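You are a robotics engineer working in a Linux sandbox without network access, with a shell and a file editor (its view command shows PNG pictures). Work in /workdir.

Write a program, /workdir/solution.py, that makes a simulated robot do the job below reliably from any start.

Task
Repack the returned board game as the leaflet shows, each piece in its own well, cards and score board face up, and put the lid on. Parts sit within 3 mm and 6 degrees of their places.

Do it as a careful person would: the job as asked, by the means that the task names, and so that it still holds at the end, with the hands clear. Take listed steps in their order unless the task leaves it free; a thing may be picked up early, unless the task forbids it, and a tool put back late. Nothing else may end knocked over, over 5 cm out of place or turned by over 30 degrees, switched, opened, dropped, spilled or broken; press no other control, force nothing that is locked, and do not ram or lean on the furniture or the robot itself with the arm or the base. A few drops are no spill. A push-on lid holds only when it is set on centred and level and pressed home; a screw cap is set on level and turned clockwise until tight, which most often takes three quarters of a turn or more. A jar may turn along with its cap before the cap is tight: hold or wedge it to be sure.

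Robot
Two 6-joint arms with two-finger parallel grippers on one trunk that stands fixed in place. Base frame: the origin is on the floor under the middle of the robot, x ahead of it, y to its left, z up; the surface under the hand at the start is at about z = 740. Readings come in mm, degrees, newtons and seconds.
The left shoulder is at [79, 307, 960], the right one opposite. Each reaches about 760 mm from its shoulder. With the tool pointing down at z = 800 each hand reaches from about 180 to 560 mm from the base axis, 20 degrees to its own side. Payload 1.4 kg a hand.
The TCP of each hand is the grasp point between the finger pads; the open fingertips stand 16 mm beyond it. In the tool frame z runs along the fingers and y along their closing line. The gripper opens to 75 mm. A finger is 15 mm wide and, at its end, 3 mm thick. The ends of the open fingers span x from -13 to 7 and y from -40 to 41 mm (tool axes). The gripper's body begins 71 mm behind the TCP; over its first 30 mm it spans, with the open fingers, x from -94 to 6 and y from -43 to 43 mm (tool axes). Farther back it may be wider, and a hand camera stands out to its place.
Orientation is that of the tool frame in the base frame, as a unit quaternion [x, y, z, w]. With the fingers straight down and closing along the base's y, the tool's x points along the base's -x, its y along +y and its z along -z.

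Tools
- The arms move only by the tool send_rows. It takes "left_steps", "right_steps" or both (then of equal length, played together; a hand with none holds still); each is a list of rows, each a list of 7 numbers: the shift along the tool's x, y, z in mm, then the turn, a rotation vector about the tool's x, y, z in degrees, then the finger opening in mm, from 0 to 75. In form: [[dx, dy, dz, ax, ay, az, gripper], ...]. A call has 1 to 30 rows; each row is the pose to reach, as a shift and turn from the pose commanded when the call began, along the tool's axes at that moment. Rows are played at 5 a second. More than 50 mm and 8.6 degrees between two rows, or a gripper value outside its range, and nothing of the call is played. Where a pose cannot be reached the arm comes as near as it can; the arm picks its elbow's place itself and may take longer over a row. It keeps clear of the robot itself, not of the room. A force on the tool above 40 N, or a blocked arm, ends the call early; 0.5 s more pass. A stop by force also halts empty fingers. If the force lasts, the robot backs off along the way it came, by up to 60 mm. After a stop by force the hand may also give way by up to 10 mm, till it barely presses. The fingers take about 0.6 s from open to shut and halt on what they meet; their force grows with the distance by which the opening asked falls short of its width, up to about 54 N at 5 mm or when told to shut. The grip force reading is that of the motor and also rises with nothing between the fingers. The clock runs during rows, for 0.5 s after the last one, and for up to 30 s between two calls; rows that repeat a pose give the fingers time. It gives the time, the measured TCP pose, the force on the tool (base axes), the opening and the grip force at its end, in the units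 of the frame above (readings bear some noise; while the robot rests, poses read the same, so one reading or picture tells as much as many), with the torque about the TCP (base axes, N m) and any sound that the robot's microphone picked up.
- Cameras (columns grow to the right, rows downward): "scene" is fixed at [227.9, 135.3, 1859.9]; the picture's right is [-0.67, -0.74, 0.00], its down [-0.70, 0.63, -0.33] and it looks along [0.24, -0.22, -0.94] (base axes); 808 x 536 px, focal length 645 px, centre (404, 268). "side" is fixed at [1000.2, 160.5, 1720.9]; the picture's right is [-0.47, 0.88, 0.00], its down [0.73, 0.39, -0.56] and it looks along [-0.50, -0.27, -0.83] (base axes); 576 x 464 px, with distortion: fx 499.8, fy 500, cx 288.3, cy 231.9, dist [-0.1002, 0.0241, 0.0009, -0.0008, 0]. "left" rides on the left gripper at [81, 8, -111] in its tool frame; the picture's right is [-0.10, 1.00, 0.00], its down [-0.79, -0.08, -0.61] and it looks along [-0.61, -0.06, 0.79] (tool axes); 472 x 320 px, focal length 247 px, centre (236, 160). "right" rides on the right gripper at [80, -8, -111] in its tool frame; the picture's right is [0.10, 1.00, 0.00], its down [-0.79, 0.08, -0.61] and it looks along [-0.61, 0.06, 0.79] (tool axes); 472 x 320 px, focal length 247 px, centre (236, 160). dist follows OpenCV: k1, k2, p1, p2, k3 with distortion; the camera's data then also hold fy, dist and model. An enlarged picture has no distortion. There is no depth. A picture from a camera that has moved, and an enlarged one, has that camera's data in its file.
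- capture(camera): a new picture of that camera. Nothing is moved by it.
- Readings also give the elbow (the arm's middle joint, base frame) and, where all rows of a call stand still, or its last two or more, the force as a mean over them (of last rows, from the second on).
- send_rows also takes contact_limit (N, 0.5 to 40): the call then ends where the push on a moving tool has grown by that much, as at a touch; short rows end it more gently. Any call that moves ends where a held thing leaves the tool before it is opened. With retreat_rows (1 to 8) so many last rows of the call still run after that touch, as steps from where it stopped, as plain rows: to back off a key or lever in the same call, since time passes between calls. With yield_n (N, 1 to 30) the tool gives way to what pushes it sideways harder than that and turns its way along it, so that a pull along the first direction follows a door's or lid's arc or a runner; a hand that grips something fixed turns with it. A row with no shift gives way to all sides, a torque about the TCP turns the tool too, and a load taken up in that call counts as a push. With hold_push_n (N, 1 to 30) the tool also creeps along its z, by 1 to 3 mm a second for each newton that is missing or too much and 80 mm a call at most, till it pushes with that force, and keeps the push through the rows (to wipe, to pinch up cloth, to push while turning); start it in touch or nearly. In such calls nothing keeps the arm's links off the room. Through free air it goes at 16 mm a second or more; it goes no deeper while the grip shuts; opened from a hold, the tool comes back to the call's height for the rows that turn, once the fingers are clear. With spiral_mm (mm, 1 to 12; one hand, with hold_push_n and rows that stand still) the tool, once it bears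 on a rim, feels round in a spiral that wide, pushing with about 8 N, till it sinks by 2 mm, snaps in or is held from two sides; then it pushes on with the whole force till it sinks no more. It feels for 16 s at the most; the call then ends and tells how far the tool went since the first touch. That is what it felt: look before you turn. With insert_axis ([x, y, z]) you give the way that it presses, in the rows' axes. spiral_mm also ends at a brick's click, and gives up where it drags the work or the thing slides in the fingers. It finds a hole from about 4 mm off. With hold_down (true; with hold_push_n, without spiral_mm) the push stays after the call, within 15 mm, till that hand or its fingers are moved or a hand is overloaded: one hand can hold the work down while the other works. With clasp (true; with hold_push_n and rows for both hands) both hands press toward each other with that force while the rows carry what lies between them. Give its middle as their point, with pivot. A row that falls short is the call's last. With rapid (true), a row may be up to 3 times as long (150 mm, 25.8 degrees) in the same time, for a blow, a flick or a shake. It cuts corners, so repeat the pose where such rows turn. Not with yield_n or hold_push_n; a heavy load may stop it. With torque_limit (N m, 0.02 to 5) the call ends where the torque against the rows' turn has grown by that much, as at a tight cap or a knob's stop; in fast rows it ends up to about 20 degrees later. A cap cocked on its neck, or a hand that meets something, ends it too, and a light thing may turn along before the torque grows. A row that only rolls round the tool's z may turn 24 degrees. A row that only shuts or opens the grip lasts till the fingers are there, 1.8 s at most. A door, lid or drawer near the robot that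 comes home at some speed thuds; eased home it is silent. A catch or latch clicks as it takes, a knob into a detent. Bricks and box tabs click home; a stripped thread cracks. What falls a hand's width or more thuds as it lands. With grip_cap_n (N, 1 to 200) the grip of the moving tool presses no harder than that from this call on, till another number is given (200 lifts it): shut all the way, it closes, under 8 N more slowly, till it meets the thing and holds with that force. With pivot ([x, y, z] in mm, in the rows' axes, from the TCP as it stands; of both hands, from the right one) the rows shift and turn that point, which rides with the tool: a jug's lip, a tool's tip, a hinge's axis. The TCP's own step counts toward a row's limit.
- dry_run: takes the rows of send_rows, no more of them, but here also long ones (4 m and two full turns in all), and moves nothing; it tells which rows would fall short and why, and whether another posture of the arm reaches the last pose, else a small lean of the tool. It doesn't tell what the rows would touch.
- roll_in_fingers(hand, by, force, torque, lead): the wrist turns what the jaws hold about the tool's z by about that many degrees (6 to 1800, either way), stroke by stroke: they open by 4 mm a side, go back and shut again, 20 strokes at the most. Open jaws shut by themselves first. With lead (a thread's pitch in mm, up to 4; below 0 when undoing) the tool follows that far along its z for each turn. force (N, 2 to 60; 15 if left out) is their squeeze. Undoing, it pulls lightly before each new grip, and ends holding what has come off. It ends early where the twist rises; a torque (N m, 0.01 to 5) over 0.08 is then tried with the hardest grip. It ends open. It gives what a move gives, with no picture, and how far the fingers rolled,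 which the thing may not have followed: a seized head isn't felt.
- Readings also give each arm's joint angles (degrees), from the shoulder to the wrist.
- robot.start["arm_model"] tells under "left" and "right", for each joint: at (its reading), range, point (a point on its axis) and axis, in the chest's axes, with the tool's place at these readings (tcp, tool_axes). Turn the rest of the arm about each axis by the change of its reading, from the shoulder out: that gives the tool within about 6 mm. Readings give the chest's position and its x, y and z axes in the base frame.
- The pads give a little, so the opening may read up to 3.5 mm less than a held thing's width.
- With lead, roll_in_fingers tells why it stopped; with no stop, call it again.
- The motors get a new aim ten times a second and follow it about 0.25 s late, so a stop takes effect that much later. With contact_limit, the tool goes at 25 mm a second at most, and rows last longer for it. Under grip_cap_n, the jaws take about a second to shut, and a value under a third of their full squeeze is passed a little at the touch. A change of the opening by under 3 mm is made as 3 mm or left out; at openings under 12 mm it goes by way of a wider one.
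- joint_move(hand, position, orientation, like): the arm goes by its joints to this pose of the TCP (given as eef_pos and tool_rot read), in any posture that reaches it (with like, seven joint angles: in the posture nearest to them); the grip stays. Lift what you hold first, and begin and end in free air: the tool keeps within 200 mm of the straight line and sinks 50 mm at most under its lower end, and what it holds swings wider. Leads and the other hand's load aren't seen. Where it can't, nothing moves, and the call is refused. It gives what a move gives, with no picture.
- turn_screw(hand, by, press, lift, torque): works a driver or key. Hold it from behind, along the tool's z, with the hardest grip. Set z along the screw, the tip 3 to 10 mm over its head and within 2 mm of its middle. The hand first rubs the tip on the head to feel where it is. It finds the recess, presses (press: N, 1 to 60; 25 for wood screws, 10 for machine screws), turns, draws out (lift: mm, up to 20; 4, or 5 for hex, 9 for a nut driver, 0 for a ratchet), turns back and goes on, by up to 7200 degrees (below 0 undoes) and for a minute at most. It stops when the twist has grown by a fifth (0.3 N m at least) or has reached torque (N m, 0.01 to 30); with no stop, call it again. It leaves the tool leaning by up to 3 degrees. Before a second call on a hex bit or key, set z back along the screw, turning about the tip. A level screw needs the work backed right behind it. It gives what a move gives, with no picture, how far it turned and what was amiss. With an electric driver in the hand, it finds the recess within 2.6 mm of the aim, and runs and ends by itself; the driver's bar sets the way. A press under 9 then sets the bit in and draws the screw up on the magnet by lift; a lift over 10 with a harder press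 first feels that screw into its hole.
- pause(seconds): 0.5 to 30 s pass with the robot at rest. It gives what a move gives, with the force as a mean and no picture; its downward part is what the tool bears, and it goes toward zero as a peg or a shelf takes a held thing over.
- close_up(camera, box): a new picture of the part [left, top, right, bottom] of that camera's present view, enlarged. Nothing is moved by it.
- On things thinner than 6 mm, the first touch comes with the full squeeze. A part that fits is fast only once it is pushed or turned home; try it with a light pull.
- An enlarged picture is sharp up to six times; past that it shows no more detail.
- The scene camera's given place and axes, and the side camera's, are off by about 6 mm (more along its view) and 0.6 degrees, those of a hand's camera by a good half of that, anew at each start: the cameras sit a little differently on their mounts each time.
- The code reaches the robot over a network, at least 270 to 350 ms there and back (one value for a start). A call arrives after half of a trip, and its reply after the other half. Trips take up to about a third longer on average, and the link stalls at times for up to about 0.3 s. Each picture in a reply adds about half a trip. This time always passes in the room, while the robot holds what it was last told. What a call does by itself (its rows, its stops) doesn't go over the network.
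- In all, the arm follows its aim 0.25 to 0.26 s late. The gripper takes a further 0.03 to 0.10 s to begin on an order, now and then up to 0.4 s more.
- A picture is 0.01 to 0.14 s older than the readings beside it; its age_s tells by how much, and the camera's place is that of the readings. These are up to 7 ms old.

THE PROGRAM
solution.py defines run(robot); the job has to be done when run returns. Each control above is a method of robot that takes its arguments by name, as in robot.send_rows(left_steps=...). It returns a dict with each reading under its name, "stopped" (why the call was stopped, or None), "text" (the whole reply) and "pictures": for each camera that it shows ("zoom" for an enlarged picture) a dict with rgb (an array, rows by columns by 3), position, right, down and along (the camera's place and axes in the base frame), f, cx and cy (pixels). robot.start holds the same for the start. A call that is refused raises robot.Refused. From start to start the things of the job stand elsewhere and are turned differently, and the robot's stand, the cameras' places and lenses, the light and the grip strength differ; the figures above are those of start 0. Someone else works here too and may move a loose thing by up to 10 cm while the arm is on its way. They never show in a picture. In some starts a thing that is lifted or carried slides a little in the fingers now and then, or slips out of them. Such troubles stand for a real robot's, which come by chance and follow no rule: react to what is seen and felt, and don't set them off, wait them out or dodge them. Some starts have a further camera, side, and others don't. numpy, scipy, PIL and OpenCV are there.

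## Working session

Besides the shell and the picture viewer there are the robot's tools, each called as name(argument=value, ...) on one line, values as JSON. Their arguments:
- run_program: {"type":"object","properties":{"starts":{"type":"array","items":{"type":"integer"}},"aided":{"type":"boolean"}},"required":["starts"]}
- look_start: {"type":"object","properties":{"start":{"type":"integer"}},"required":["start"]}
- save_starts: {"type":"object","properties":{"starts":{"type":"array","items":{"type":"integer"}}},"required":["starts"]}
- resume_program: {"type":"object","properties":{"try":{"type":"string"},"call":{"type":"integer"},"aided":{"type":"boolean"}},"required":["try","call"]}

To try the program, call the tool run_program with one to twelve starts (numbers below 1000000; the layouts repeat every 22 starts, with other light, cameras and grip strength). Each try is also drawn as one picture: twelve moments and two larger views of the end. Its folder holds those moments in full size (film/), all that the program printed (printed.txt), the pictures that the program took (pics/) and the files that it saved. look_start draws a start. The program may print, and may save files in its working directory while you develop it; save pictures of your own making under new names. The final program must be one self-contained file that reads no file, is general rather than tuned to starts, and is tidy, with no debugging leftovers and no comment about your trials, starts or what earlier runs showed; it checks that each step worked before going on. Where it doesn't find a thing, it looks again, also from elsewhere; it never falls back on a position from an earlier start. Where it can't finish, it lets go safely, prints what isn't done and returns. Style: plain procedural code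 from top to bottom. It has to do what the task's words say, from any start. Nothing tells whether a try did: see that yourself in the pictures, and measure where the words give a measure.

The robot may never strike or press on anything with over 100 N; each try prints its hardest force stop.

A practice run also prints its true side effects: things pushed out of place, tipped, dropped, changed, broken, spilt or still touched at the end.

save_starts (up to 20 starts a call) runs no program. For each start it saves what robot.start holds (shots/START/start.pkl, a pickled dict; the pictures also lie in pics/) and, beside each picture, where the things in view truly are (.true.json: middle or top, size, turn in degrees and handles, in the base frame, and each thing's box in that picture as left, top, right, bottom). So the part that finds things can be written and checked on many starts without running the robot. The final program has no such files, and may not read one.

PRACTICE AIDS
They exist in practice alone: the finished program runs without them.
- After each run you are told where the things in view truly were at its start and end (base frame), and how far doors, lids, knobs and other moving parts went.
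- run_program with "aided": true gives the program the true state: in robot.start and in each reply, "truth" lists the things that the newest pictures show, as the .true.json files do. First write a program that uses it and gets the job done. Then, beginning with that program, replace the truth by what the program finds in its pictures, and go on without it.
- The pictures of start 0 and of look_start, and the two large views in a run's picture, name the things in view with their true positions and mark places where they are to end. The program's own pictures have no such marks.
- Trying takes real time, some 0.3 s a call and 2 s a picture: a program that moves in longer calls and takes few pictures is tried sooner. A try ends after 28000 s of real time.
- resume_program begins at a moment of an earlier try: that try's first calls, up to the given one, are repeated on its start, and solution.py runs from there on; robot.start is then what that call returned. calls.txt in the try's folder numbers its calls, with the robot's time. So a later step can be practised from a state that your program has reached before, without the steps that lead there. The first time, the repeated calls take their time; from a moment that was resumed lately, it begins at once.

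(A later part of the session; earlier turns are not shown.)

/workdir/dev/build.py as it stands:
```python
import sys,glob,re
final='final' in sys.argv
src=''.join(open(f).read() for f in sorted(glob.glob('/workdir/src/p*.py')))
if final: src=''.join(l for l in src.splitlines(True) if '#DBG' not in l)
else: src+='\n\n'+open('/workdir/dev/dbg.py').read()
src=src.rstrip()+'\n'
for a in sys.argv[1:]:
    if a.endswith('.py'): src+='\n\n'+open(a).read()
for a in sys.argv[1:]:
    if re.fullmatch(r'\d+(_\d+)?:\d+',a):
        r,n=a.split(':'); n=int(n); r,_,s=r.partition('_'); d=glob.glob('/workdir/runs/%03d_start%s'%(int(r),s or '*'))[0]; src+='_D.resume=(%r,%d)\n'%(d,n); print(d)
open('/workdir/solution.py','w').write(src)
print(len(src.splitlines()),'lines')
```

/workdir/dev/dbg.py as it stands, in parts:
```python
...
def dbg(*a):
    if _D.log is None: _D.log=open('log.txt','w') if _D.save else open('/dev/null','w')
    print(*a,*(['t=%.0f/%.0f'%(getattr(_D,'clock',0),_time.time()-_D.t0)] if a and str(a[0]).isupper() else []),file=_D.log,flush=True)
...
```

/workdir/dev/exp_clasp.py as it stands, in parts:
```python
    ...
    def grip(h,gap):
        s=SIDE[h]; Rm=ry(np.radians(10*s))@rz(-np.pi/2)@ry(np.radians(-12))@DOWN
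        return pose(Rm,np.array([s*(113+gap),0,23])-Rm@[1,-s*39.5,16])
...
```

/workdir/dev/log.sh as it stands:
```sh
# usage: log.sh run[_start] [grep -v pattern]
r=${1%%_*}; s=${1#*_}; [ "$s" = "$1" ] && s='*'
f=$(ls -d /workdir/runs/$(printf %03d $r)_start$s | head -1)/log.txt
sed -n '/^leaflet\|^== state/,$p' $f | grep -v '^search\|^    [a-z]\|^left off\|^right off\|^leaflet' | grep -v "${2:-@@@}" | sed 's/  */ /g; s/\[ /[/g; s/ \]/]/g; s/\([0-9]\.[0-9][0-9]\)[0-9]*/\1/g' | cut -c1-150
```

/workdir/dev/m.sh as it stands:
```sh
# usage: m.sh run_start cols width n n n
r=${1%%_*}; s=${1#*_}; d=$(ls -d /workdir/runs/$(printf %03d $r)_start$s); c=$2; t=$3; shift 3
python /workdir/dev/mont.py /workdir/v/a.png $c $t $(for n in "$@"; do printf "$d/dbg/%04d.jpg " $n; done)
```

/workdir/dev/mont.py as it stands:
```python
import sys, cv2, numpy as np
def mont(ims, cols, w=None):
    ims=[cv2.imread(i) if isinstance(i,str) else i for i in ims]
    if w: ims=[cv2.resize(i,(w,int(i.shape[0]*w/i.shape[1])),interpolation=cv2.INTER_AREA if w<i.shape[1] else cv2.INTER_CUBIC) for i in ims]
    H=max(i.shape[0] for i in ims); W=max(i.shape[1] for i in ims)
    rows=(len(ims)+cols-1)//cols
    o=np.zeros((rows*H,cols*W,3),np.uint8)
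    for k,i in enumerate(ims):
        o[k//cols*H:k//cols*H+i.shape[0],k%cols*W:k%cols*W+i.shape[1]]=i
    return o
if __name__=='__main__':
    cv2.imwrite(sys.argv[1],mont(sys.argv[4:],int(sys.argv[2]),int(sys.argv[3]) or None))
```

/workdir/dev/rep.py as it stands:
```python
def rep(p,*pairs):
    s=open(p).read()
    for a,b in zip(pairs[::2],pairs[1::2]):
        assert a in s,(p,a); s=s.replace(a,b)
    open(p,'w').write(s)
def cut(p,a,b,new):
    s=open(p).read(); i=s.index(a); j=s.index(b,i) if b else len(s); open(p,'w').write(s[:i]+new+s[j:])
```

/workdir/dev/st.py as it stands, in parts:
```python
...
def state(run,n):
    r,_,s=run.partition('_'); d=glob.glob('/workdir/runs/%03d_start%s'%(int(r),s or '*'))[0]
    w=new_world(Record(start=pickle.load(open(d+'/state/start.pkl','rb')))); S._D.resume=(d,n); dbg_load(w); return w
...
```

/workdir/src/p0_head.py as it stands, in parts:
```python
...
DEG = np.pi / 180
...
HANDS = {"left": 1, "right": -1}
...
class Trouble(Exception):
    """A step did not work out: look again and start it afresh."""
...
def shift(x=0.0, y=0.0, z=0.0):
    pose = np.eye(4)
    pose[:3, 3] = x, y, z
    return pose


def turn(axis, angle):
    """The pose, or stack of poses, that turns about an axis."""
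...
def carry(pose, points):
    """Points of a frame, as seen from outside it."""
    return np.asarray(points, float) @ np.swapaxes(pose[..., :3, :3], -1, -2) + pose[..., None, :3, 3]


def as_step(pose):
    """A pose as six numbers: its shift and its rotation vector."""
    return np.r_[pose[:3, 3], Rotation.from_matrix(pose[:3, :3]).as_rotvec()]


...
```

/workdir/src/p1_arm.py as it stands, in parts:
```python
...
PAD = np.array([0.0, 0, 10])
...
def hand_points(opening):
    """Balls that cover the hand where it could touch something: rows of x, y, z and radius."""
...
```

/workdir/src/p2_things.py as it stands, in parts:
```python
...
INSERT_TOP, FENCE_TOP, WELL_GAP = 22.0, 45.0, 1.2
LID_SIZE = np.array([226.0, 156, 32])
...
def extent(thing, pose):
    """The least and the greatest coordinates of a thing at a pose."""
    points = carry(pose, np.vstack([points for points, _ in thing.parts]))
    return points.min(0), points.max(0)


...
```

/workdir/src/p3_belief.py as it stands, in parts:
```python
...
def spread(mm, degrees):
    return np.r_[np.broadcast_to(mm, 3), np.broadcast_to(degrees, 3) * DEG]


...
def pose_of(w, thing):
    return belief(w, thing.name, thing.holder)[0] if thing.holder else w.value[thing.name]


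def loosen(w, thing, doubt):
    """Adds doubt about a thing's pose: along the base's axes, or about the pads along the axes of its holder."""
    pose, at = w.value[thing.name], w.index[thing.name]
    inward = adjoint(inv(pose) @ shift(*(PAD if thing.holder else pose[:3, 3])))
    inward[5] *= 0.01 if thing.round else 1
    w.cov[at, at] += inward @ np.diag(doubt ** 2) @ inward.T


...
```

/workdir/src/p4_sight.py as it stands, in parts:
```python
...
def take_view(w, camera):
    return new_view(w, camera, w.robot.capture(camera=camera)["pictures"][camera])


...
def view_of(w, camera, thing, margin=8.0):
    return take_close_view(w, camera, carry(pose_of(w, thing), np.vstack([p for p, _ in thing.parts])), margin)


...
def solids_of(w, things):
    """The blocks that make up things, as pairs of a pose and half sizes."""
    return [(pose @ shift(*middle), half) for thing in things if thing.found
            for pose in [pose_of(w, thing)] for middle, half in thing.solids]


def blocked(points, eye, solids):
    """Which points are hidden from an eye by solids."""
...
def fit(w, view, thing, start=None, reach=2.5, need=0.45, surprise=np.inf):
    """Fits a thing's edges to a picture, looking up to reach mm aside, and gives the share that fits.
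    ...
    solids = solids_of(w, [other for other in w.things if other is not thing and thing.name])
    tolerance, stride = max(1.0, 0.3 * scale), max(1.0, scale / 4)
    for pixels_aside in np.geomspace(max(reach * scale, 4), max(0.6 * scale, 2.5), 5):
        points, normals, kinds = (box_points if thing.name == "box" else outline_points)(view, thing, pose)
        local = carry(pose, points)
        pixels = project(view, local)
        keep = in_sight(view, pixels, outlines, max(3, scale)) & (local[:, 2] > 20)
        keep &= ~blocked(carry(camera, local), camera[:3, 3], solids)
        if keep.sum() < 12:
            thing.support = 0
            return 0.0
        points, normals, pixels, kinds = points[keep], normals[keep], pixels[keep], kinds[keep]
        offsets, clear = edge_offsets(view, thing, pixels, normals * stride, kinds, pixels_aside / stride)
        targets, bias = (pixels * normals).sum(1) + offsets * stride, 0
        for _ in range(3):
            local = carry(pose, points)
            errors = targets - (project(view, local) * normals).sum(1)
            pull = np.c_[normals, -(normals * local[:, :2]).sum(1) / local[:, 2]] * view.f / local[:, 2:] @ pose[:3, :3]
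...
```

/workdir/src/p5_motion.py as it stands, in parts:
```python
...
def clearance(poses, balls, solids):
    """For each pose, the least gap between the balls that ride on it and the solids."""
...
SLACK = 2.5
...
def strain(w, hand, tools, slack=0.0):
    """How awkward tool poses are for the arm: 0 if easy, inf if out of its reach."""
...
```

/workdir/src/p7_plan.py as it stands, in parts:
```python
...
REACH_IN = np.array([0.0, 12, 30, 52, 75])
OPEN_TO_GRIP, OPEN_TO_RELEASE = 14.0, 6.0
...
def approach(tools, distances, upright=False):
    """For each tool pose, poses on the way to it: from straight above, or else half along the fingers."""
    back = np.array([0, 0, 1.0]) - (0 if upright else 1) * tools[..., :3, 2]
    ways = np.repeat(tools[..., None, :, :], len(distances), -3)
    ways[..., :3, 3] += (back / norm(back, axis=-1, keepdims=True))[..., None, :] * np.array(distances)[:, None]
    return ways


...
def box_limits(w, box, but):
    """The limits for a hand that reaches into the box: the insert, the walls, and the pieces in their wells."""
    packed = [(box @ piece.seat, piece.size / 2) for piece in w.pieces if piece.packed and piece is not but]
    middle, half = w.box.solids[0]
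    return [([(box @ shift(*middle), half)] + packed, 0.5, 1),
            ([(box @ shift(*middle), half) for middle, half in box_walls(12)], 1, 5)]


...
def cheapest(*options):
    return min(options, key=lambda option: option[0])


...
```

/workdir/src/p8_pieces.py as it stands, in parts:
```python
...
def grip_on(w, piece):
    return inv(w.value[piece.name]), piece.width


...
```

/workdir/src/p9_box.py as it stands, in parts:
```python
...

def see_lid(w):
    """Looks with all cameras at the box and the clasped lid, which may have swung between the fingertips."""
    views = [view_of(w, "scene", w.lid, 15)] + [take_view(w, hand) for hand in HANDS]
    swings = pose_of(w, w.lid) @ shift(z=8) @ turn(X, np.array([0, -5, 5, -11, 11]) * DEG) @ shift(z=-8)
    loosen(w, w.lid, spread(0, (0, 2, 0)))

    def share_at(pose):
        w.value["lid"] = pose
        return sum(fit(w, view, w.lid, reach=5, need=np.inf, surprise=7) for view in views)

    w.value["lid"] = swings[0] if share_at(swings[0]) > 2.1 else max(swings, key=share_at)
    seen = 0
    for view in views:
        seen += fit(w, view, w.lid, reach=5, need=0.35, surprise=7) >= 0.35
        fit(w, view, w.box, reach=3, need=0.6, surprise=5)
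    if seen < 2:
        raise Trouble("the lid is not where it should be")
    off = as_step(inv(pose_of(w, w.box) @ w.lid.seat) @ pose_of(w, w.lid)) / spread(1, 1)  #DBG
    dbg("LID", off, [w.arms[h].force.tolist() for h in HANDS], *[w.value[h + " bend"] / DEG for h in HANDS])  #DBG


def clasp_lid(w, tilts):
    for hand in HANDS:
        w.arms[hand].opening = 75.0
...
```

View /workdir/v/a.png

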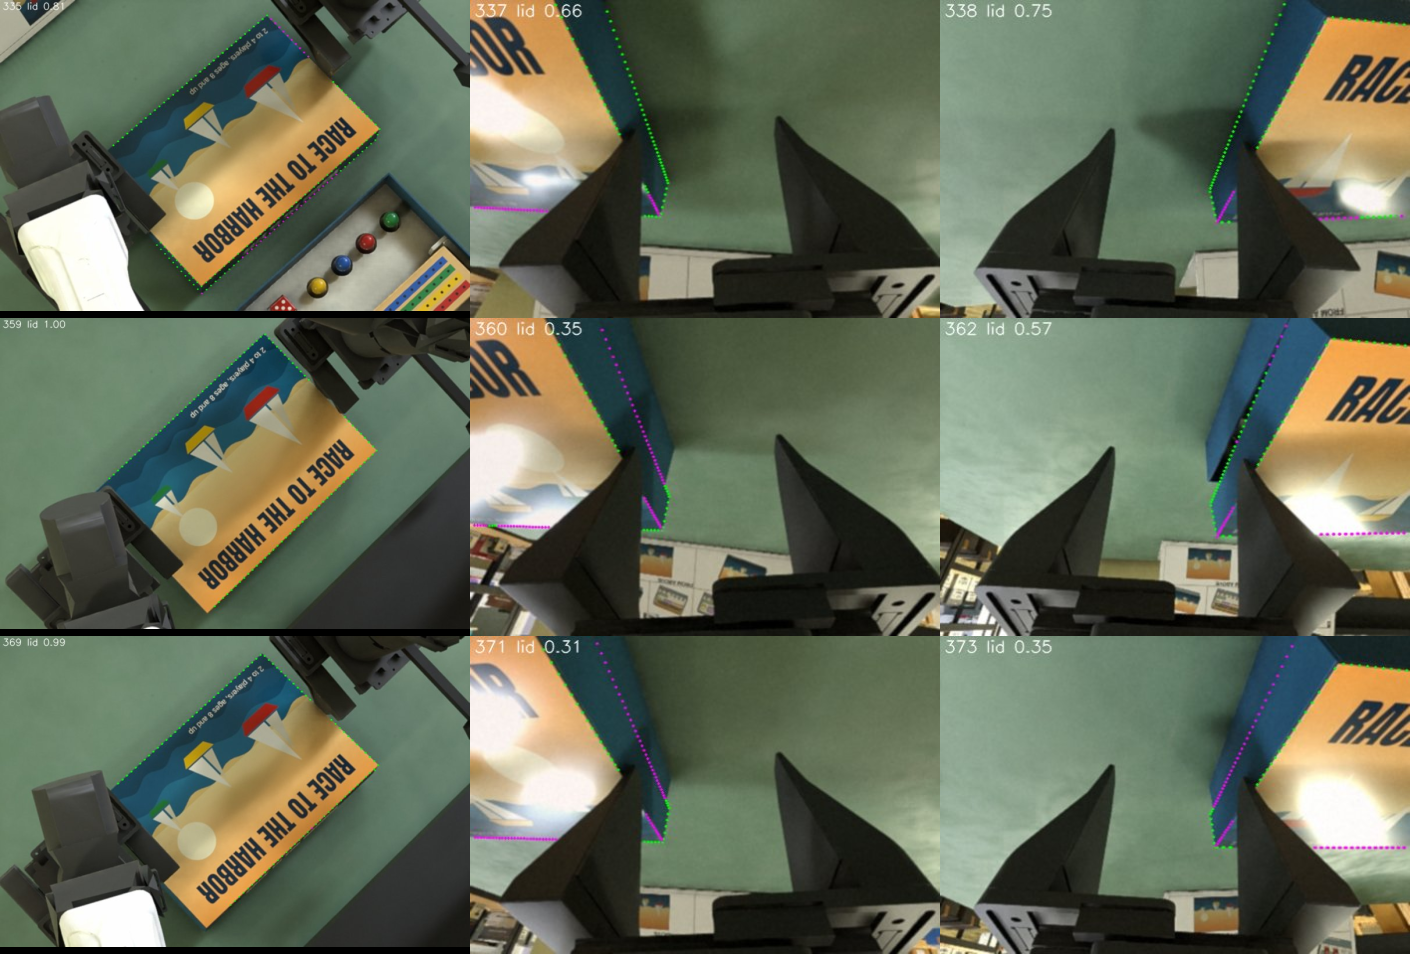

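```bash
cd /workdir; sh dev/log.sh 59_125 | awk '/^CLASP/{n++} n>=3' | grep -v "^ *there\|again\|== state\| box f\|score board" | sed -e 's/step.*chi/chi/' -e 's/\]\] .* t=/ t=/' | awk '/^ fit/{printf "%s %s %s %s%s; ", $2,substr($3,1,1),$8,$10,($11=="REJECT"?"R":"");next} {print}' | cut -c1-230
```

```text
CLASP 0.1 {'left': 12, 'right': 12} [507.56 -28.31 756.04] 88.06 t=1172/627
379 l 0.58 1.2; 380 r 0.69 1.4; 381 l 0.64 1.1; 382 r 0.75 1.9;  play left t=1201 err [1.48 12.17 2.74] F [-9.0, 9.2, 6.2] 
383 s 0.83 1.4; 385 l 0.64 1.0; 386 r 0.71 1.6; LID [-24.54 -193.12 -18.73 -0.22 -0.26 -1.73] [[-9.0, 9.2, 6.2], [-7.4, -8.2, 6.9]] [-0.09 -0.04 -0.02 0.05 0.79 0.01] [-0.33 -0.03 -0.01 -0.06 0.03 -
387 s 0.91 0.4; 389 l 0.62 1.3; 390 r 0.77 0.8; LID [-24.34 -194.38 53.86 -0.03 -0.6 -1.81] [[1.0, 2.8, -2.5], [-8.8, -6.0, -1.2]] [-0.03 -0.06 -0.02 0.21 1.04 0.23] [-0.23 -0.01 -0.01 -0.06 0.11 -0
391 s 0.89 3.5; 393 l 0.24 1.4R; 395 r 0.75 5.7; LID [6.29 14.8 76.76 -3. 1.73 0.68] [[5.0, 2.7, -1.7], [5.4, -1.1, -1.3 t=1216/
397 s 0.99 2.7; 398 l 0.14 2.4R; 400 r 0.63 2.8; LID [2.9 6.58 46.23 -8.38 6.56 -0.52] [[-2.3, 5.5, 1.5], [2.0, -1.0, 1.7 t=12
402 s 1.00 1.8; 403 l 0.38 3.1; 405 r 0.69 1.6; LID [3.25 3.57 44.4 -7.09 4.07 -0.17] [[-2.3, 3.5, -3.7], [0.1, -2.5, 3.4 t=1225/
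407 s 0.92 3.5; 409 l 0.35 1.5; 411 r 0.61 1.4; LID [7.45 7.02 33.48 -6.1 5.57 1.37] [[-0.8, 3.4, 3.4], [-0.6, -4.5, 3.8 t=1230/6
413 s 1.00 2.7; 414 l 0.39 1.5; 416 r 0.56 1.3; LID [-1.12 5.21 26.11 -6.65 -0.54 -0.14] [[-2.2, 6.8, -1.1], [0.1, -2.4, 1.6 t=
418 s 1.00 4.2; 420 l 0.31 1.3R; 422 r 0.32 0.6R; TROUBLE the lid is not where it should be t=1262/679
424 s 0.88 0.8; BOARD [-0.22 0.65 -0.12] t=1281/687
CLASP 0.0 {'left': 12, 'right': 12} [512.47 -29.74 756.04] 86.68 t=1281/687
428 l 0.57 1.1; 429 r 0.72 1.3; 430 l 0.63 1.1; 431 r 0.69 1.1;  play left t=1310 err [2.84 11.11 2.96] F [-8.4, 9.4, 7.3] 
 play right t=1310 err [-0.73 -12.07 2.43] F [-7.8, -8.7, 8.4] 
432 s 0.83 1.4; 434 l 0.63 1.0; 435 r 0.68 1.5; LID [-22.85 -194.91 -18.67 -0.3 -0.24 -3.18] [[-8.4, 9.4, 7.3], [-7.8, -8.7, 8.4]] [-0.06 -0.04 -0.02 0.01 0.94 0.02] [-0.28 -0.05 -0.01 -0.08 0.13 -0
436 s 0.91 0.9; 438 l 0.63 1.2; 439 r 0.73 0.9; LID [-23.49 -195.51 53.88 0.55 -0.45 -3.67] [[-4.9, 7.1, 0.0], [0.6, -3.2, -4.1]] [0.05 -0.06 -0.03 0.13 1.22 0.16] [-0.25 -0.02 -0. 0.04 0.2 -0.29] t
440 s 0.88 3.8; 442 l 0.23 1.0R; 444 r 0.67 5.9; LID [7.83 15.45 76.62 -2.94 1.68 0.58] [[4.8, 1.0, -1.9], [1.9, -4.2, -0.7 t=1325
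446 s 1.00 3.9; 447 l 0.29 2.1R; 449 r 0.74 2.2; LID [3.54 6.8 45.52 -7.32 6.44 0.41] [[-2.4, 3.3, 1.8], [1.5, -2.9, 2.4 t=1331
451 s 1.00 1.0; 452 l 0.44 2.6; 454 r 0.79 2.1; LID [3.46 4.18 45.36 -7.86 4.23 -0.56] [[0.4, 5.2, -5.5], [-1.0, -1.9, 2.3 t=13
456 s 0.88 3.2; 458 l 0.35 1.6; 460 r 0.65 1.2; LID [6.42 7.88 32.95 -6.36 5.21 1.41] [[-0.9, 2.6, 2.4], [-1.7, -2.8, 2.9 t=1339
462 s 1.00 2.7; 463 l 0.39 1.5; 465 r 0.58 1.0; LID [-0.53 4.58 26.25 -6.77 -0.23 -0.39] [[-3.9, 7.8, 0.0], [0.6, -1.1, 2.2 t=13
467 s 0.96 4.0; 469 l 0.30 1.0R; 471 r 0.34 0.8R; TROUBLE the lid is not where it should be t=1370/731
473 s 0.88 0.8; BOARD [-0.25 0.88 -0.45] t=1390/739
CLASP 0.2 {'left': 12, 'right': 12} [518.18 -30.75 756.05] 85.86 t=1390/739
477 l 0.57 1.0; 478 r 0.74 1.7; 479 l 0.65 0.8; 480 r 0.65 1.4;  play left t=1419 err [2.04 11.67 3.28] F [-9.6, 10.5, 6.2] 
481 s 0.85 1.4; 483 l 0.65 1.1; 484 r 0.66 1.4; LID [-20.83 -196.22 -18.45 -0.44 -0.25 -4.16] [[-9.6, 10.5, 6.2], [-5.9, -7.4, 5.1]] [-0.17 -0.04 -0.02 0.01 0.69 -0.05] [-0.27 -0.02 -0. -0.1 0.14 -0
485 s 0.93 0.6; 487 l 0.62 1.4; 488 r 0.73 0.9; LID [-20.99 -195.93 52.59 -0.19 0.18 -4.18] [[13.1, 2.1, -0.5], [3.7, -3.1, -3.0]] [-0.08 -0.07 -0.03 0.21 0.85 0.05] [-0.22 0.02 0.01 -0.06 0.01 -0.4
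489 s 0.93 3.7; 491 l 0.19 1.0R; 493 r 0.68 6.2; LID [9.19 15.43 76.58 -3.45 1.12 0.94] [[3.9, 3.5, -0.9], [5.0, -0.1, -0.4 t=14
495 s 1.00 3.7; 496 l 0.24 2.0R; 498 r 0.73 2.2; LID [3.01 7.23 45.96 -7.77 6.51 -0.56] [[0.7, 1.8, 3.0], [1.8, -3.0, 1.3 t=1439/7
500 s 1.00 1.0; 501 l 0.40 2.3; 503 r 0.71 1.5; LID [3.54 4.03 45.05 -7.66 4.41 -0.06] [[2.4, 3.9, -4.2], [0.4, -2.2, 2.0 t=1443
505 s 0.88 3.6; 507 l 0.37 2.5; 509 r 0.63 0.9; LID [7.1 8.77 33.3 -6.26 5.2 1.52] [[-1.3, 1.7, 2.7], [-1.7, -4.1, 2.9 t=1447/7
511 s 1.00 2.5; 512 l 0.41 1.5; 514 r 0.56 1.2; LID [-0.77 4.61 26.48 -6.82 0.06 -0.05] [[-3.6, 7.8, 0.3], [-1.2, -2.7, 3.2 t=
516 s 0.98 2.0; 518 l 0.31 1.3R; 520 r 0.34 0.7R; TROUBLE the lid is not where it should be t=1479/779
522 s 0.88 0.8; BOARD [-0.34 0.86 -0.65] t=1498/786
CLASP 0.6 {'left': 22, 'right': 12} [523.67 -30.79 756.05] 85.49 t=1498/786
526 l 0.63 1.0; 527 r 0.75 1.5; 528 l 0.61 0.9; 529 r 0.68 0.9; 530 s 0.88 1.3; 532 l 0.58 1.2; 533 r 0.71 1.1; LID [-18.92 -198.07 -18.2 -0.24 -0.19 -4.89] [[0.2, 6.0, 6.6], [-6.7, -8.0, 5.9]] [-0.09 -0.04 -0.02 0.05 1.02 -0.09] 
534 s 0.91 1.0; 536 l 0.56 1.4; 537 r 0.69 1.1; LID [-19.59 -198.24 53.59 -0.21 -0.41 -4.63] [[-4.5, 6.5, -2.4], [8.1, -2.0, -2.2]] [-0.01 -0.08 -0.04 0.12 1.1 0.15] [-0.14 -0.03 -0.04 -0.2 0.36 -0.
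538 s 0.91 4.0; 540 l 0.17 0.7R; 542 r 0.00 7.0R;  play left t=1560 err [-1.22 9.27 5.02] F [-8.0, 6.5, 14.4] 
 play left t=1563 err [-0. 0. -0.] F [-8.2, 3.5, 15.1] stopped in row 10 (left hand): the force on the tool passed its limit at 41 N (the readings are
 play right t=1563 err [-0. 0. -0.] F [-1.9, -2.2, -0.4] stopped in row 10 (left hand): the force on the tool passed its limit at 41 N (the readings a
TROUBLE a move ended early: stopped in row 10 (left hand): the force on the tool passed its limit at 41 N (the readings are from after the stop); the 
544 s 0.88 0.9; BOARD [-0.25 0.9 -0.74] t=1583/816
CLASP 0.6 {'left': 22, 'right': 12} [532.31 -34.26 756.05] 84.24 t=1583/816
548 l 0.63 0.8; 549 r 0.81 1.9; 550 l 0.61 0.6; 551 r 0.68 1.4; 552 s 0.88 1.3; 554 l 0.58 1.2; 555 r 0.71 0.9; LID [-20. -205.98 -18.31 -0.22 -0.27 -5.46] [[-8.2, 9.4, 6.1], [-7.9, -8.9, 5.9]] [-0.11 -0.05 -0.02 0.06 0.95 -0.06] 
556 s 0.91 0.7; 558 l 0.56 1.2; 559 r 0.70 0.9; LID [-20.58 -205.77 54.74 -0.09 0.52 -5.11] [[10.3, 0.3, -1.1], [6.3, -3.8, -0.9]] [-0.04 -0.07 -0.03 0.23 0.99 -0.04] [-0.2 0.01 -0.01 -0.11 0.04 -0.
560 s 0.90 3.3; 562 l 0.14 2.6R; 564 r 0.64 4.6; LID [8.47 16.59 75.28 -3.92 1.48 0.21] [[4.3, 1.6, -1.6], [5.3, -2.1, 0.4 t=
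566 s 1.00 3.5; 567 l 0.36 2.0; 569 r 0.65 3.6; LID [4.13 7.68 45.51 -7.37 6.86 0.71] [[-0.8, 2.3, 2.4], [0.5, -4.3, 2.8 t=163
571 s 1.00 0.9; 572 l 0.62 1.9; 574 r 0.80 1.1; LID [4.38 5.11 45.38 -7.48 3.44 -1.13] [[1.1, 3.9, -5.4], [-0.3, -2.0, 1.8 t=
576 s 0.86 1.4; 578 l 0.53 3.1; 580 r 0.63 0.8; LID [8.73 8.09 32.87 -5.81 5.62 1.99] [[0.0, 3.2, 3.0], [-3.7, -7.0, 0.3 t=1640/
582 s 0.99 0.8; 584 l 0.37 2.8; 586 r 0.54 0.9; LID [-0.21 6.57 26.1 -6.83 -0.69 -0.02] [[-4.6, 8.5, -1.2], [-3.5, -3.7, 1.0 t=
588 s 0.91 0.9; 590 l 0.30 1.8R; 592 r 0.34 1.9R; TROUBLE the lid is not where it should be t=1673/861
594 s 0.89 0.9; BOARD [-0.25 0.72 -1.] t=1693/869
CLASP 0.3 {'left': 22, 'right': 12} [538.26 -34.55 756.05] 83.62 t=1693/869
598 l 0.63 0.9; 599 r 0.86 1.8; 600 l 0.61 0.9; 601 r 0.71 1.7; 602 s 0.88 1.5; 604 l 0.57 1.3; 605 r 0.74 0.8; LID [-13.96 -208.4 -18.33 -0.23 -0.18 -6.4] [[-8.1, 9.2, 6.1], [-5.0, -7.5, 4.9]] [-0.1 -0.05 -0.03 0. 0.98 -0.07] [-0
606 s 0.92 0.7; 608 l 0.59 1.3; 609 r 0.69 1.3; LID [-14.49 -208.2 53.23 -0.16 0.01 -6.78] [[-2.6, 5.5, 0.0], [1.1, -4.6, -4.3 t=17
610 s 0.89 1.4; 612 l 0.75 5.0; 614 r 0.79 1.5; LID [7.17 15.6 67.69 -4.7 4.72 1.93] [[5.4, 1.4, -1.5], [5.7, -1.8, -0.4 t=174
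616 s 1.00 0.9; 617 l 0.66 2.2; 619 r 0.78 0.7; LID [6.36 8.86 52.86 -6.16 3.97 -0.75] [[-1.0, 3.4, 2.6], [0.1, -4.3, 2.6 t=1745/88
621 s 1.00 0.7; 622 l 0.52 1.6; 624 r 0.79 0.9; LID [7.67 7.63 44.81 -6.83 4.69 0.58] [[0.6, 4.5, 3.3], [-0.5, -2.4, 4.1 t=1749/8
626 s 1.00 0.7; 627 l 0.52 1.6; 629 r 0.73 1.0; LID [6.17 6.79 34.09 -6.85 4.7 0.65] [[1.6, 2.1, 1.3], [0.3, -4.3, 4.3 t=1753/894
631 s 1.00 0.4; 632 l 0.40 2.0; 634 r 0.59 1.2; LID [-0.88 5.38 27.31 -7.32 -0.33 -0.28] [[-3.6, 7.1, 0.2], [-1.4, -2.1, 1.8 t=
636 s 0.98 0.5; 638 l 0.26 1.1R; 640 r 0.32 1.0R; TROUBLE the lid is not where it should be t=1784/909
```

```bash
cd /workdir; sh dev/m.sh 59_125 3 470 343 391 538 393 395 396; cat dev/refit.py
```

```text
import sys,pickle,glob; sys.path[:0]=['/workdir','/workdir/dev']
import solution as S; from solution import *
S._D.save=False
def things():
    b=new_box(); P=new_pieces(); b.edges,b.kinds=box_edges(P); return {t.name:t for t in [b,new_lid()]+P}
TH=things()
def load(run,n):
    d=pickle.load(open(glob.glob('/workdir/runs/%03d_*'%run)[0]+'/dbg/%04d.pkl'%n,'rb')) if isinstance(run,int) else pickle.load(open(run+'/dbg/%04d.pkl'%n,'rb'))
    d['view'].rgb=d['view'].rgb.astype(np.float32); return d
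def refit(d,reach=2.5):
    t=TH[d['name']]
    S.camera_belief=lambda w,c:(d['camera'],np.zeros((6,6)))
    S.belief=lambda w,n,h:(d['camera']@d['expected'],np.eye(6))
    S.hand_outlines=lambda w,v:d['outlines']; S.solids_of=lambda w,x:d['solids']
    w=Record(cov=d['prior']-np.diag(spread(.08,.05)**2),things=[],arms={},value={})
    s=S.fit(w,d['view'],t,reach=reach,need=2)
    return s,S._D.last,S._D.im
```

View /workdir/v/a.png

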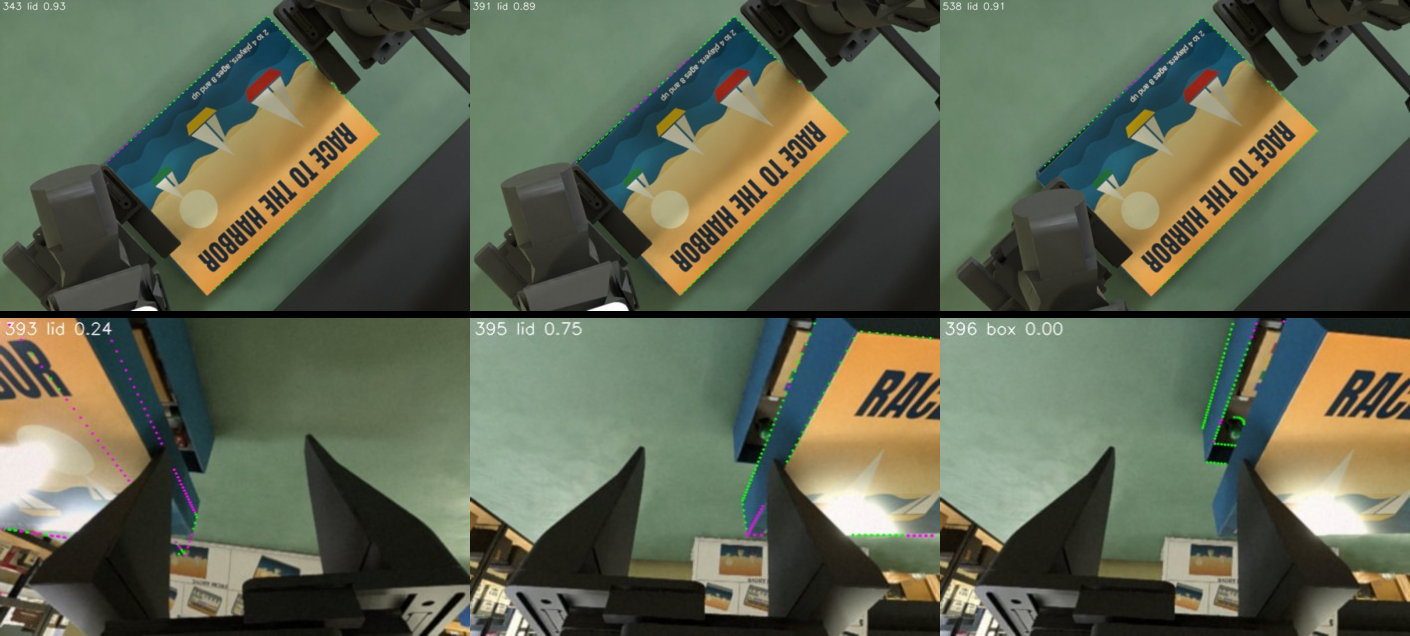

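```bash
cd /workdir; cat > dev/e.py <<'EOF'
from rep import *
cut('src/p9_box.py','def see_lid(w):','    off = as_step(inv(pose_of(w, w.box) @ w.lid.seat)','''def see_lid(w):
    """Looks with all cameras at the box and the clasped lid, which may have swung between the fingertips.

    One picture alone may mislead, so they are weighed in that order in which they agree best.
    """
    views = [take_view(w, hand) for hand in HANDS] + [view_of(w, "scene", w.lid, 15)]
    swings = pose_of(w, w.lid) @ shift(z=8) @ turn(X, np.array([0, -5, 5, -11, 11]) * DEG) @ shift(z=-8)
    loosen(w, w.lid, spread(0, (0, 2, 0)))
    cov, values, results = w.cov, w.value, []
    for k, pose in enumerate(swings):
        for first in range(3):
            w.cov, w.value = cov.copy(), dict(values, lid=pose)
            shares = np.array([fit(w, view, w.lid, reach=5, need=0.3, surprise=7) for view in views[first:] + views[:first]])
            results.append((0.1 * bool(k) - shares.sum(), shares, w.cov, w.value))
        if cheapest(*results)[0] < -2.1:
            break
    _, shares, w.cov, w.value = cheapest(*results)
    dbg("  orders", [(round(float(r[0]), 2)) for r in results], shares)  #DBG
    if np.sum(shares >= 0.3) < 2:
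        raise Trouble("the lid is not where it should be")
    for view in views:
        fit(w, view, w.box, reach=3, need=0.6, surprise=5)
''')
rep('src/p4_sight.py','''        if keep.sum() < 12:
''','''        if thing.name == "lid":
            # Its lower edge does not show against the walls of the box, which have the same colour.
            walls = solids_of(w, [w.box])[1:]
            keep &= (points[:, 2] > 1 - LID_SIZE[2] / 2) | ~blocked(carry(camera, 2 * local), camera[:3, 3], walls)
        if keep.sum() < 12:
''')
EOF
cat dev/rep.py; PYTHONPATH=dev python dev/e.py; sed -n '/^def see_lid/,/^def clasp_lid/p' src/p9_box.py | tail -12; cat dev/st.py; for r in 058_start118 059_start125 059_start126 059_start127 059_start131 059_start128 059_start121; do echo $r $(grep -A3 "TROUBLE.*not held" runs/$r/log.txt | grep "== state" | cut -d' ' -f3); done; grep -B6 "^CLASP 0.4" runs/059_start125/log.txt | grep state
```

```text
def rep(p,*pairs):
    s=open(p).read()
    for a,b in zip(pairs[::2],pairs[1::2]):
        assert a in s,(p,a); s=s.replace(a,b)
    open(p,'w').write(s)
def cut(p,a,b,new):
    s=open(p).read(); i=s.index(a); j=s.index(b,i) if b else len(s); open(p,'w').write(s[:i]+new+s[j:])
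            break
    _, shares, w.cov, w.value = cheapest(*results)
    dbg("  orders", [(round(float(r[0]), 2)) for r in results], shares)  #DBG
    if np.sum(shares >= 0.3) < 2:
        raise Trouble("the lid is not where it should be")
    for view in views:
        fit(w, view, w.box, reach=3, need=0.6, surprise=5)
    off = as_step(inv(pose_of(w, w.box) @ w.lid.seat) @ pose_of(w, w.lid)) / spread(1, 1)  #DBG
    dbg("LID", off, [w.arms[h].force.tolist() for h in HANDS], *[w.value[h + " bend"] / DEG for h in HANDS])  #DBG


def clasp_lid(w, tilts):
import sys,pickle,glob; sys.path[:0]=['/workdir','/workdir/dev']
import solution as S; from solution import *
S._D.save=False
def state(run,n):
    r,_,s=run.partition('_'); d=glob.glob('/workdir/runs/%03d_start%s'%(int(r),s or '*'))[0]
    w=new_world(Record(start=pickle.load(open(d+'/state/start.pkl','rb')))); S._D.resume=(d,n); dbg_load(w); return w
def piece(w,name): return [t for t in w.things if t.name.startswith(name)][0]
058_start118
059_start125
059_start126
059_start127
059_start131
059_start128
059_start121
== state 673
```

```bash
cd /workdir; python dev/build.py; for r in 058_start118 059_start125 059_start126 059_start127 059_start131 059_start128 059_start121; do echo $r $(awk '/TROUBLE.*not held/{p=1} p&&/== state/{print $3; p=0}' runs/$r/log.txt); done
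cat > dev/t1.py <<'EOF'
from st import *
import subprocess
for r in '58_118 59_125 59_126 59_127 59_131 59_128 59_121'.split():
    d='runs/0%s_start%s'%tuple(r.split('_'))
    for n in subprocess.getoutput("awk '/TROUBLE.*not held/{p=1} p&&/== state/{print $3; p=0}' %s/log.txt"%d).split():
        w=state(r,int(n)); p=[p for p in w.pieces if p.holder]
        if not p: print(r,n,'none'); continue
        p=p[0]; hand=p.holder; grip=grip_on(w,p); box=pose_of(w,w.box); slack=SLACK
        seats, opening = p.seat @ p.turns, grip[1] + OPEN_TO_RELEASE
        balls, depth = hand_points(opening), p.rim - extent(p, p.seat)[0][2]
        lowest = (carry(seats @ grip[0], balls[:, :3])[..., 2] - balls[:, 3]).min(1)
        drops = np.maximum(0, INSERT_TOP + np.clip(depth / 8, 1.2, 2) - lowest)
        seats[:, 2, 3] += drops
        tools = box @ seats @ grip[0]; up=-tools[:,2,2]
        ways=approach(tools, REACH_IN[:4], True)
        print(r,n,p.name,hand,'depth',depth,'pad in piece',(grip[0]@shift(*PAD))[:3,3], 'piece in pad frame',(shift(*-PAD)@inv(grip[0]))[:3,3])
        for k in np.argsort(-up)[:4]:
            print('   tilt %.1f drop %.1f strain %.1f'%(np.degrees(np.arccos(up[k])),drops[k],strain(w,hand,ways[k],slack).max()),[clearance(ways[k],balls,s).min().round(1) for s,_,_ in box_limits(w,box,p)])
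EOF
PYTHONPATH=dev python dev/t1.py
```

```text
2625 lines
058_start118 266
059_start125 89 277 300 325
059_start126 236
059_start127 262
059_start131 314
059_start128 310 407
059_start121 520Traceback (most recent call last):
  File "/workdir/dev/t1.py", line 1, in <module>
    from st import *
  File "/workdir/dev/st.py", line 2, in <module>
    import solution as S; from solution import *
    ^^^^^^^^^^^^^^^^^^^^
  File "/workdir/solution.py", line 14, in <module>
    import cv2
ModuleNotFoundError: No module named 'cv2'
```

```bash
cd /workdir; python dev/t1.py
```

```text
58_118 266 timer left depth 12.000000000000002 pad in piece [0.17 0.55 0.41] piece in pad frame [0.5  0.13 0.48]
   tilt 10.4 drop 9.0 strain inf [np.float64(1.5), np.float64(18.6)]
   tilt 10.8 drop 9.0 strain 0.0 [np.float64(1.5), np.float64(6.6)]
   tilt 18.2 drop 13.0 strain inf [np.float64(1.5), np.float64(20.3)]
   tilt 18.2 drop 13.1 strain inf [np.float64(1.5), np.float64(18.6)]
59_125 89 orange card pack left depth 8.0 pad in piece [ 0.16 -0.05  1.02] piece in pad frame [ 0.19 -0.04  1.02]
   tilt 19.4 drop 7.2 strain inf [np.float64(1.2), np.float64(5.7)]
   tilt 19.4 drop 7.2 strain 0.0 [np.float64(1.2), np.float64(5.8)]
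59_125 277 timer left depth 12.000000000000002 pad in piece [0.45 0.66 2.31] piece in pad frame [ 2.29  0.08 -0.85]
   tilt 1.3 drop 9.4 strain 0.0 [np.float64(1.5), np.float64(23.6)]
   tilt 1.3 drop 9.4 strain inf [np.float64(1.5), np.float64(0.5)]
   tilt 14.9 drop 13.4 strain 0.0 [np.float64(1.5), np.float64(23.8)]
   tilt 14.9 drop 13.5 strain inf [np.float64(1.5), np.float64(6.3)]
59_125 300 timer left depth 12.000000000000002 pad in piece [0.32 0.53 0.54] piece in pad frame [ 0.62  0.01 -0.54]
   tilt 7.3 drop 9.6 strain 0.0 [np.float64(1.5), np.float64(21.5)]
   tilt 7.5 drop 9.6 strain inf [np.float64(1.5), np.float64(-0.7)]
   tilt 16.5 drop 13.7 strain 0.0 [np.float64(1.5), np.float64(21.4)]
   tilt 16.5 drop 13.6 strain 1.0 [np.float64(1.5), np.float64(3.3)]
59_125 325 timer left depth 12.000000000000002 pad in piece [-0.14 -0.4  -0.25] piece in pad frame [-0.17  0.08  0.45]
   tilt 10.1 drop 9.1 strain inf [np.float64(1.5), np.float64(7.0)]
   tilt 10.4 drop 9.1 strain 0.0 [np.float64(1.5), np.float64(18.2)]
   tilt 17.8 drop 13.2 strain inf [np.float64(1.5), np.float64(12.3)]
   tilt 17.9 drop 13.1 strain 0.0 [np.float64(1.5), np.float64(19.8)]
59_126 236 timer left depth 12.000000000000002 pad in piece [-0.51  0.47 -0.32] piece in pad frame [ 0.55 -0.03  0.53]
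   tilt 20.5 drop 9.7 strain inf [np.float64(1.5), np.float64(14.9)]
   tilt 20.8 drop 9.7 strain 0.0 [np.float64(1.5), np.float64(11.7)]
   tilt 25.2 drop 13.7 strain inf [np.float64(1.5), np.float64(18.2)]
   tilt 25.3 drop 13.7 strain inf [np.float64(1.5), np.float64(14.8)]
59_127 262 timer left depth 12.000000000000002 pad in piece [ 0.09  0.11 -0.32] piece in pad frame [0.34 0.05 0.07]
   tilt 10.9 drop 9.5 strain inf [np.float64(1.5), np.float64(18.2)]
   tilt 10.9 drop 9.5 strain 0.0 [np.float64(1.5), np.float64(6.6)]
   tilt 18.4 drop 13.5 strain 0.3 [np.float64(1.5), np.float64(11.8)]
   tilt 18.4 drop 13.5 strain inf [np.float64(1.5), np.float64(18.2)]
59_131 314 timer left depth 12.000000000000002 pad in piece [-0.28 -0.38  0.27] piece in pad frame [0.35 0.07 0.41]
   tilt 11.1 drop 9.2 strain inf [np.float64(1.5), np.float64(18.3)]
   tilt 11.5 drop 9.2 strain 0.0 [np.float64(1.5), np.float64(7.1)]
   tilt 18.5 drop 13.2 strain inf [np.float64(1.5), np.float64(18.2)]
   tilt 18.7 drop 13.2 strain inf [np.float64(1.5), np.float64(20.0)]
59_128 310 second die left depth 9.0 pad in piece [-0.03  1.6   2.83] piece in pad frame [-0.61  0.03  3.19]
   tilt 18.4 drop 6.2 strain inf [np.float64(1.2), np.float64(1.5)]
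   tilt 18.5 drop 6.2 strain inf [np.float64(1.2), np.float64(4.2)]
   tilt 18.6 drop 6.2 strain inf [np.float64(1.2), np.float64(4.3)]
   tilt 18.8 drop 6.2 strain 0.2 [np.float64(1.2), np.float64(1.4)]
59_128 407 second die right depth 9.0 pad in piece [ 0.44  1.83 14.73] piece in pad frame [-7.25  0.48 12.95]
   tilt 36.3 drop 0.0 strain 0.0 [np.float64(0.2), np.float64(-5.5)]
   tilt 36.4 drop 0.0 strain 0.4 [np.float64(1.8), np.float64(-5.9)]
   tilt 36.4 drop 0.0 strain 0.3 [np.float64(5.5), np.float64(-5.8)]
   tilt 36.4 drop 0.0 strain inf [np.float64(7.2), np.float64(-4.6)]
59_121 520 red pawn right depth 17.0 pad in piece [-2.87 -0.56 12.29] piece in pad frame [-3.83  2.27 11.82]
   tilt 33.5 drop 0.8 strain 0.0 [np.float64(1.5), np.float64(-4.2)]
   tilt 33.5 drop 0.8 strain 0.2 [np.float64(-1.3), np.float64(-5.1)]
   tilt 33.5 drop 0.8 strain inf [np.float64(0.7), np.float64(-1.8)]
   tilt 33.5 drop 0.8 strain inf [np.float64(-0.8), np.float64(14.0)]
```

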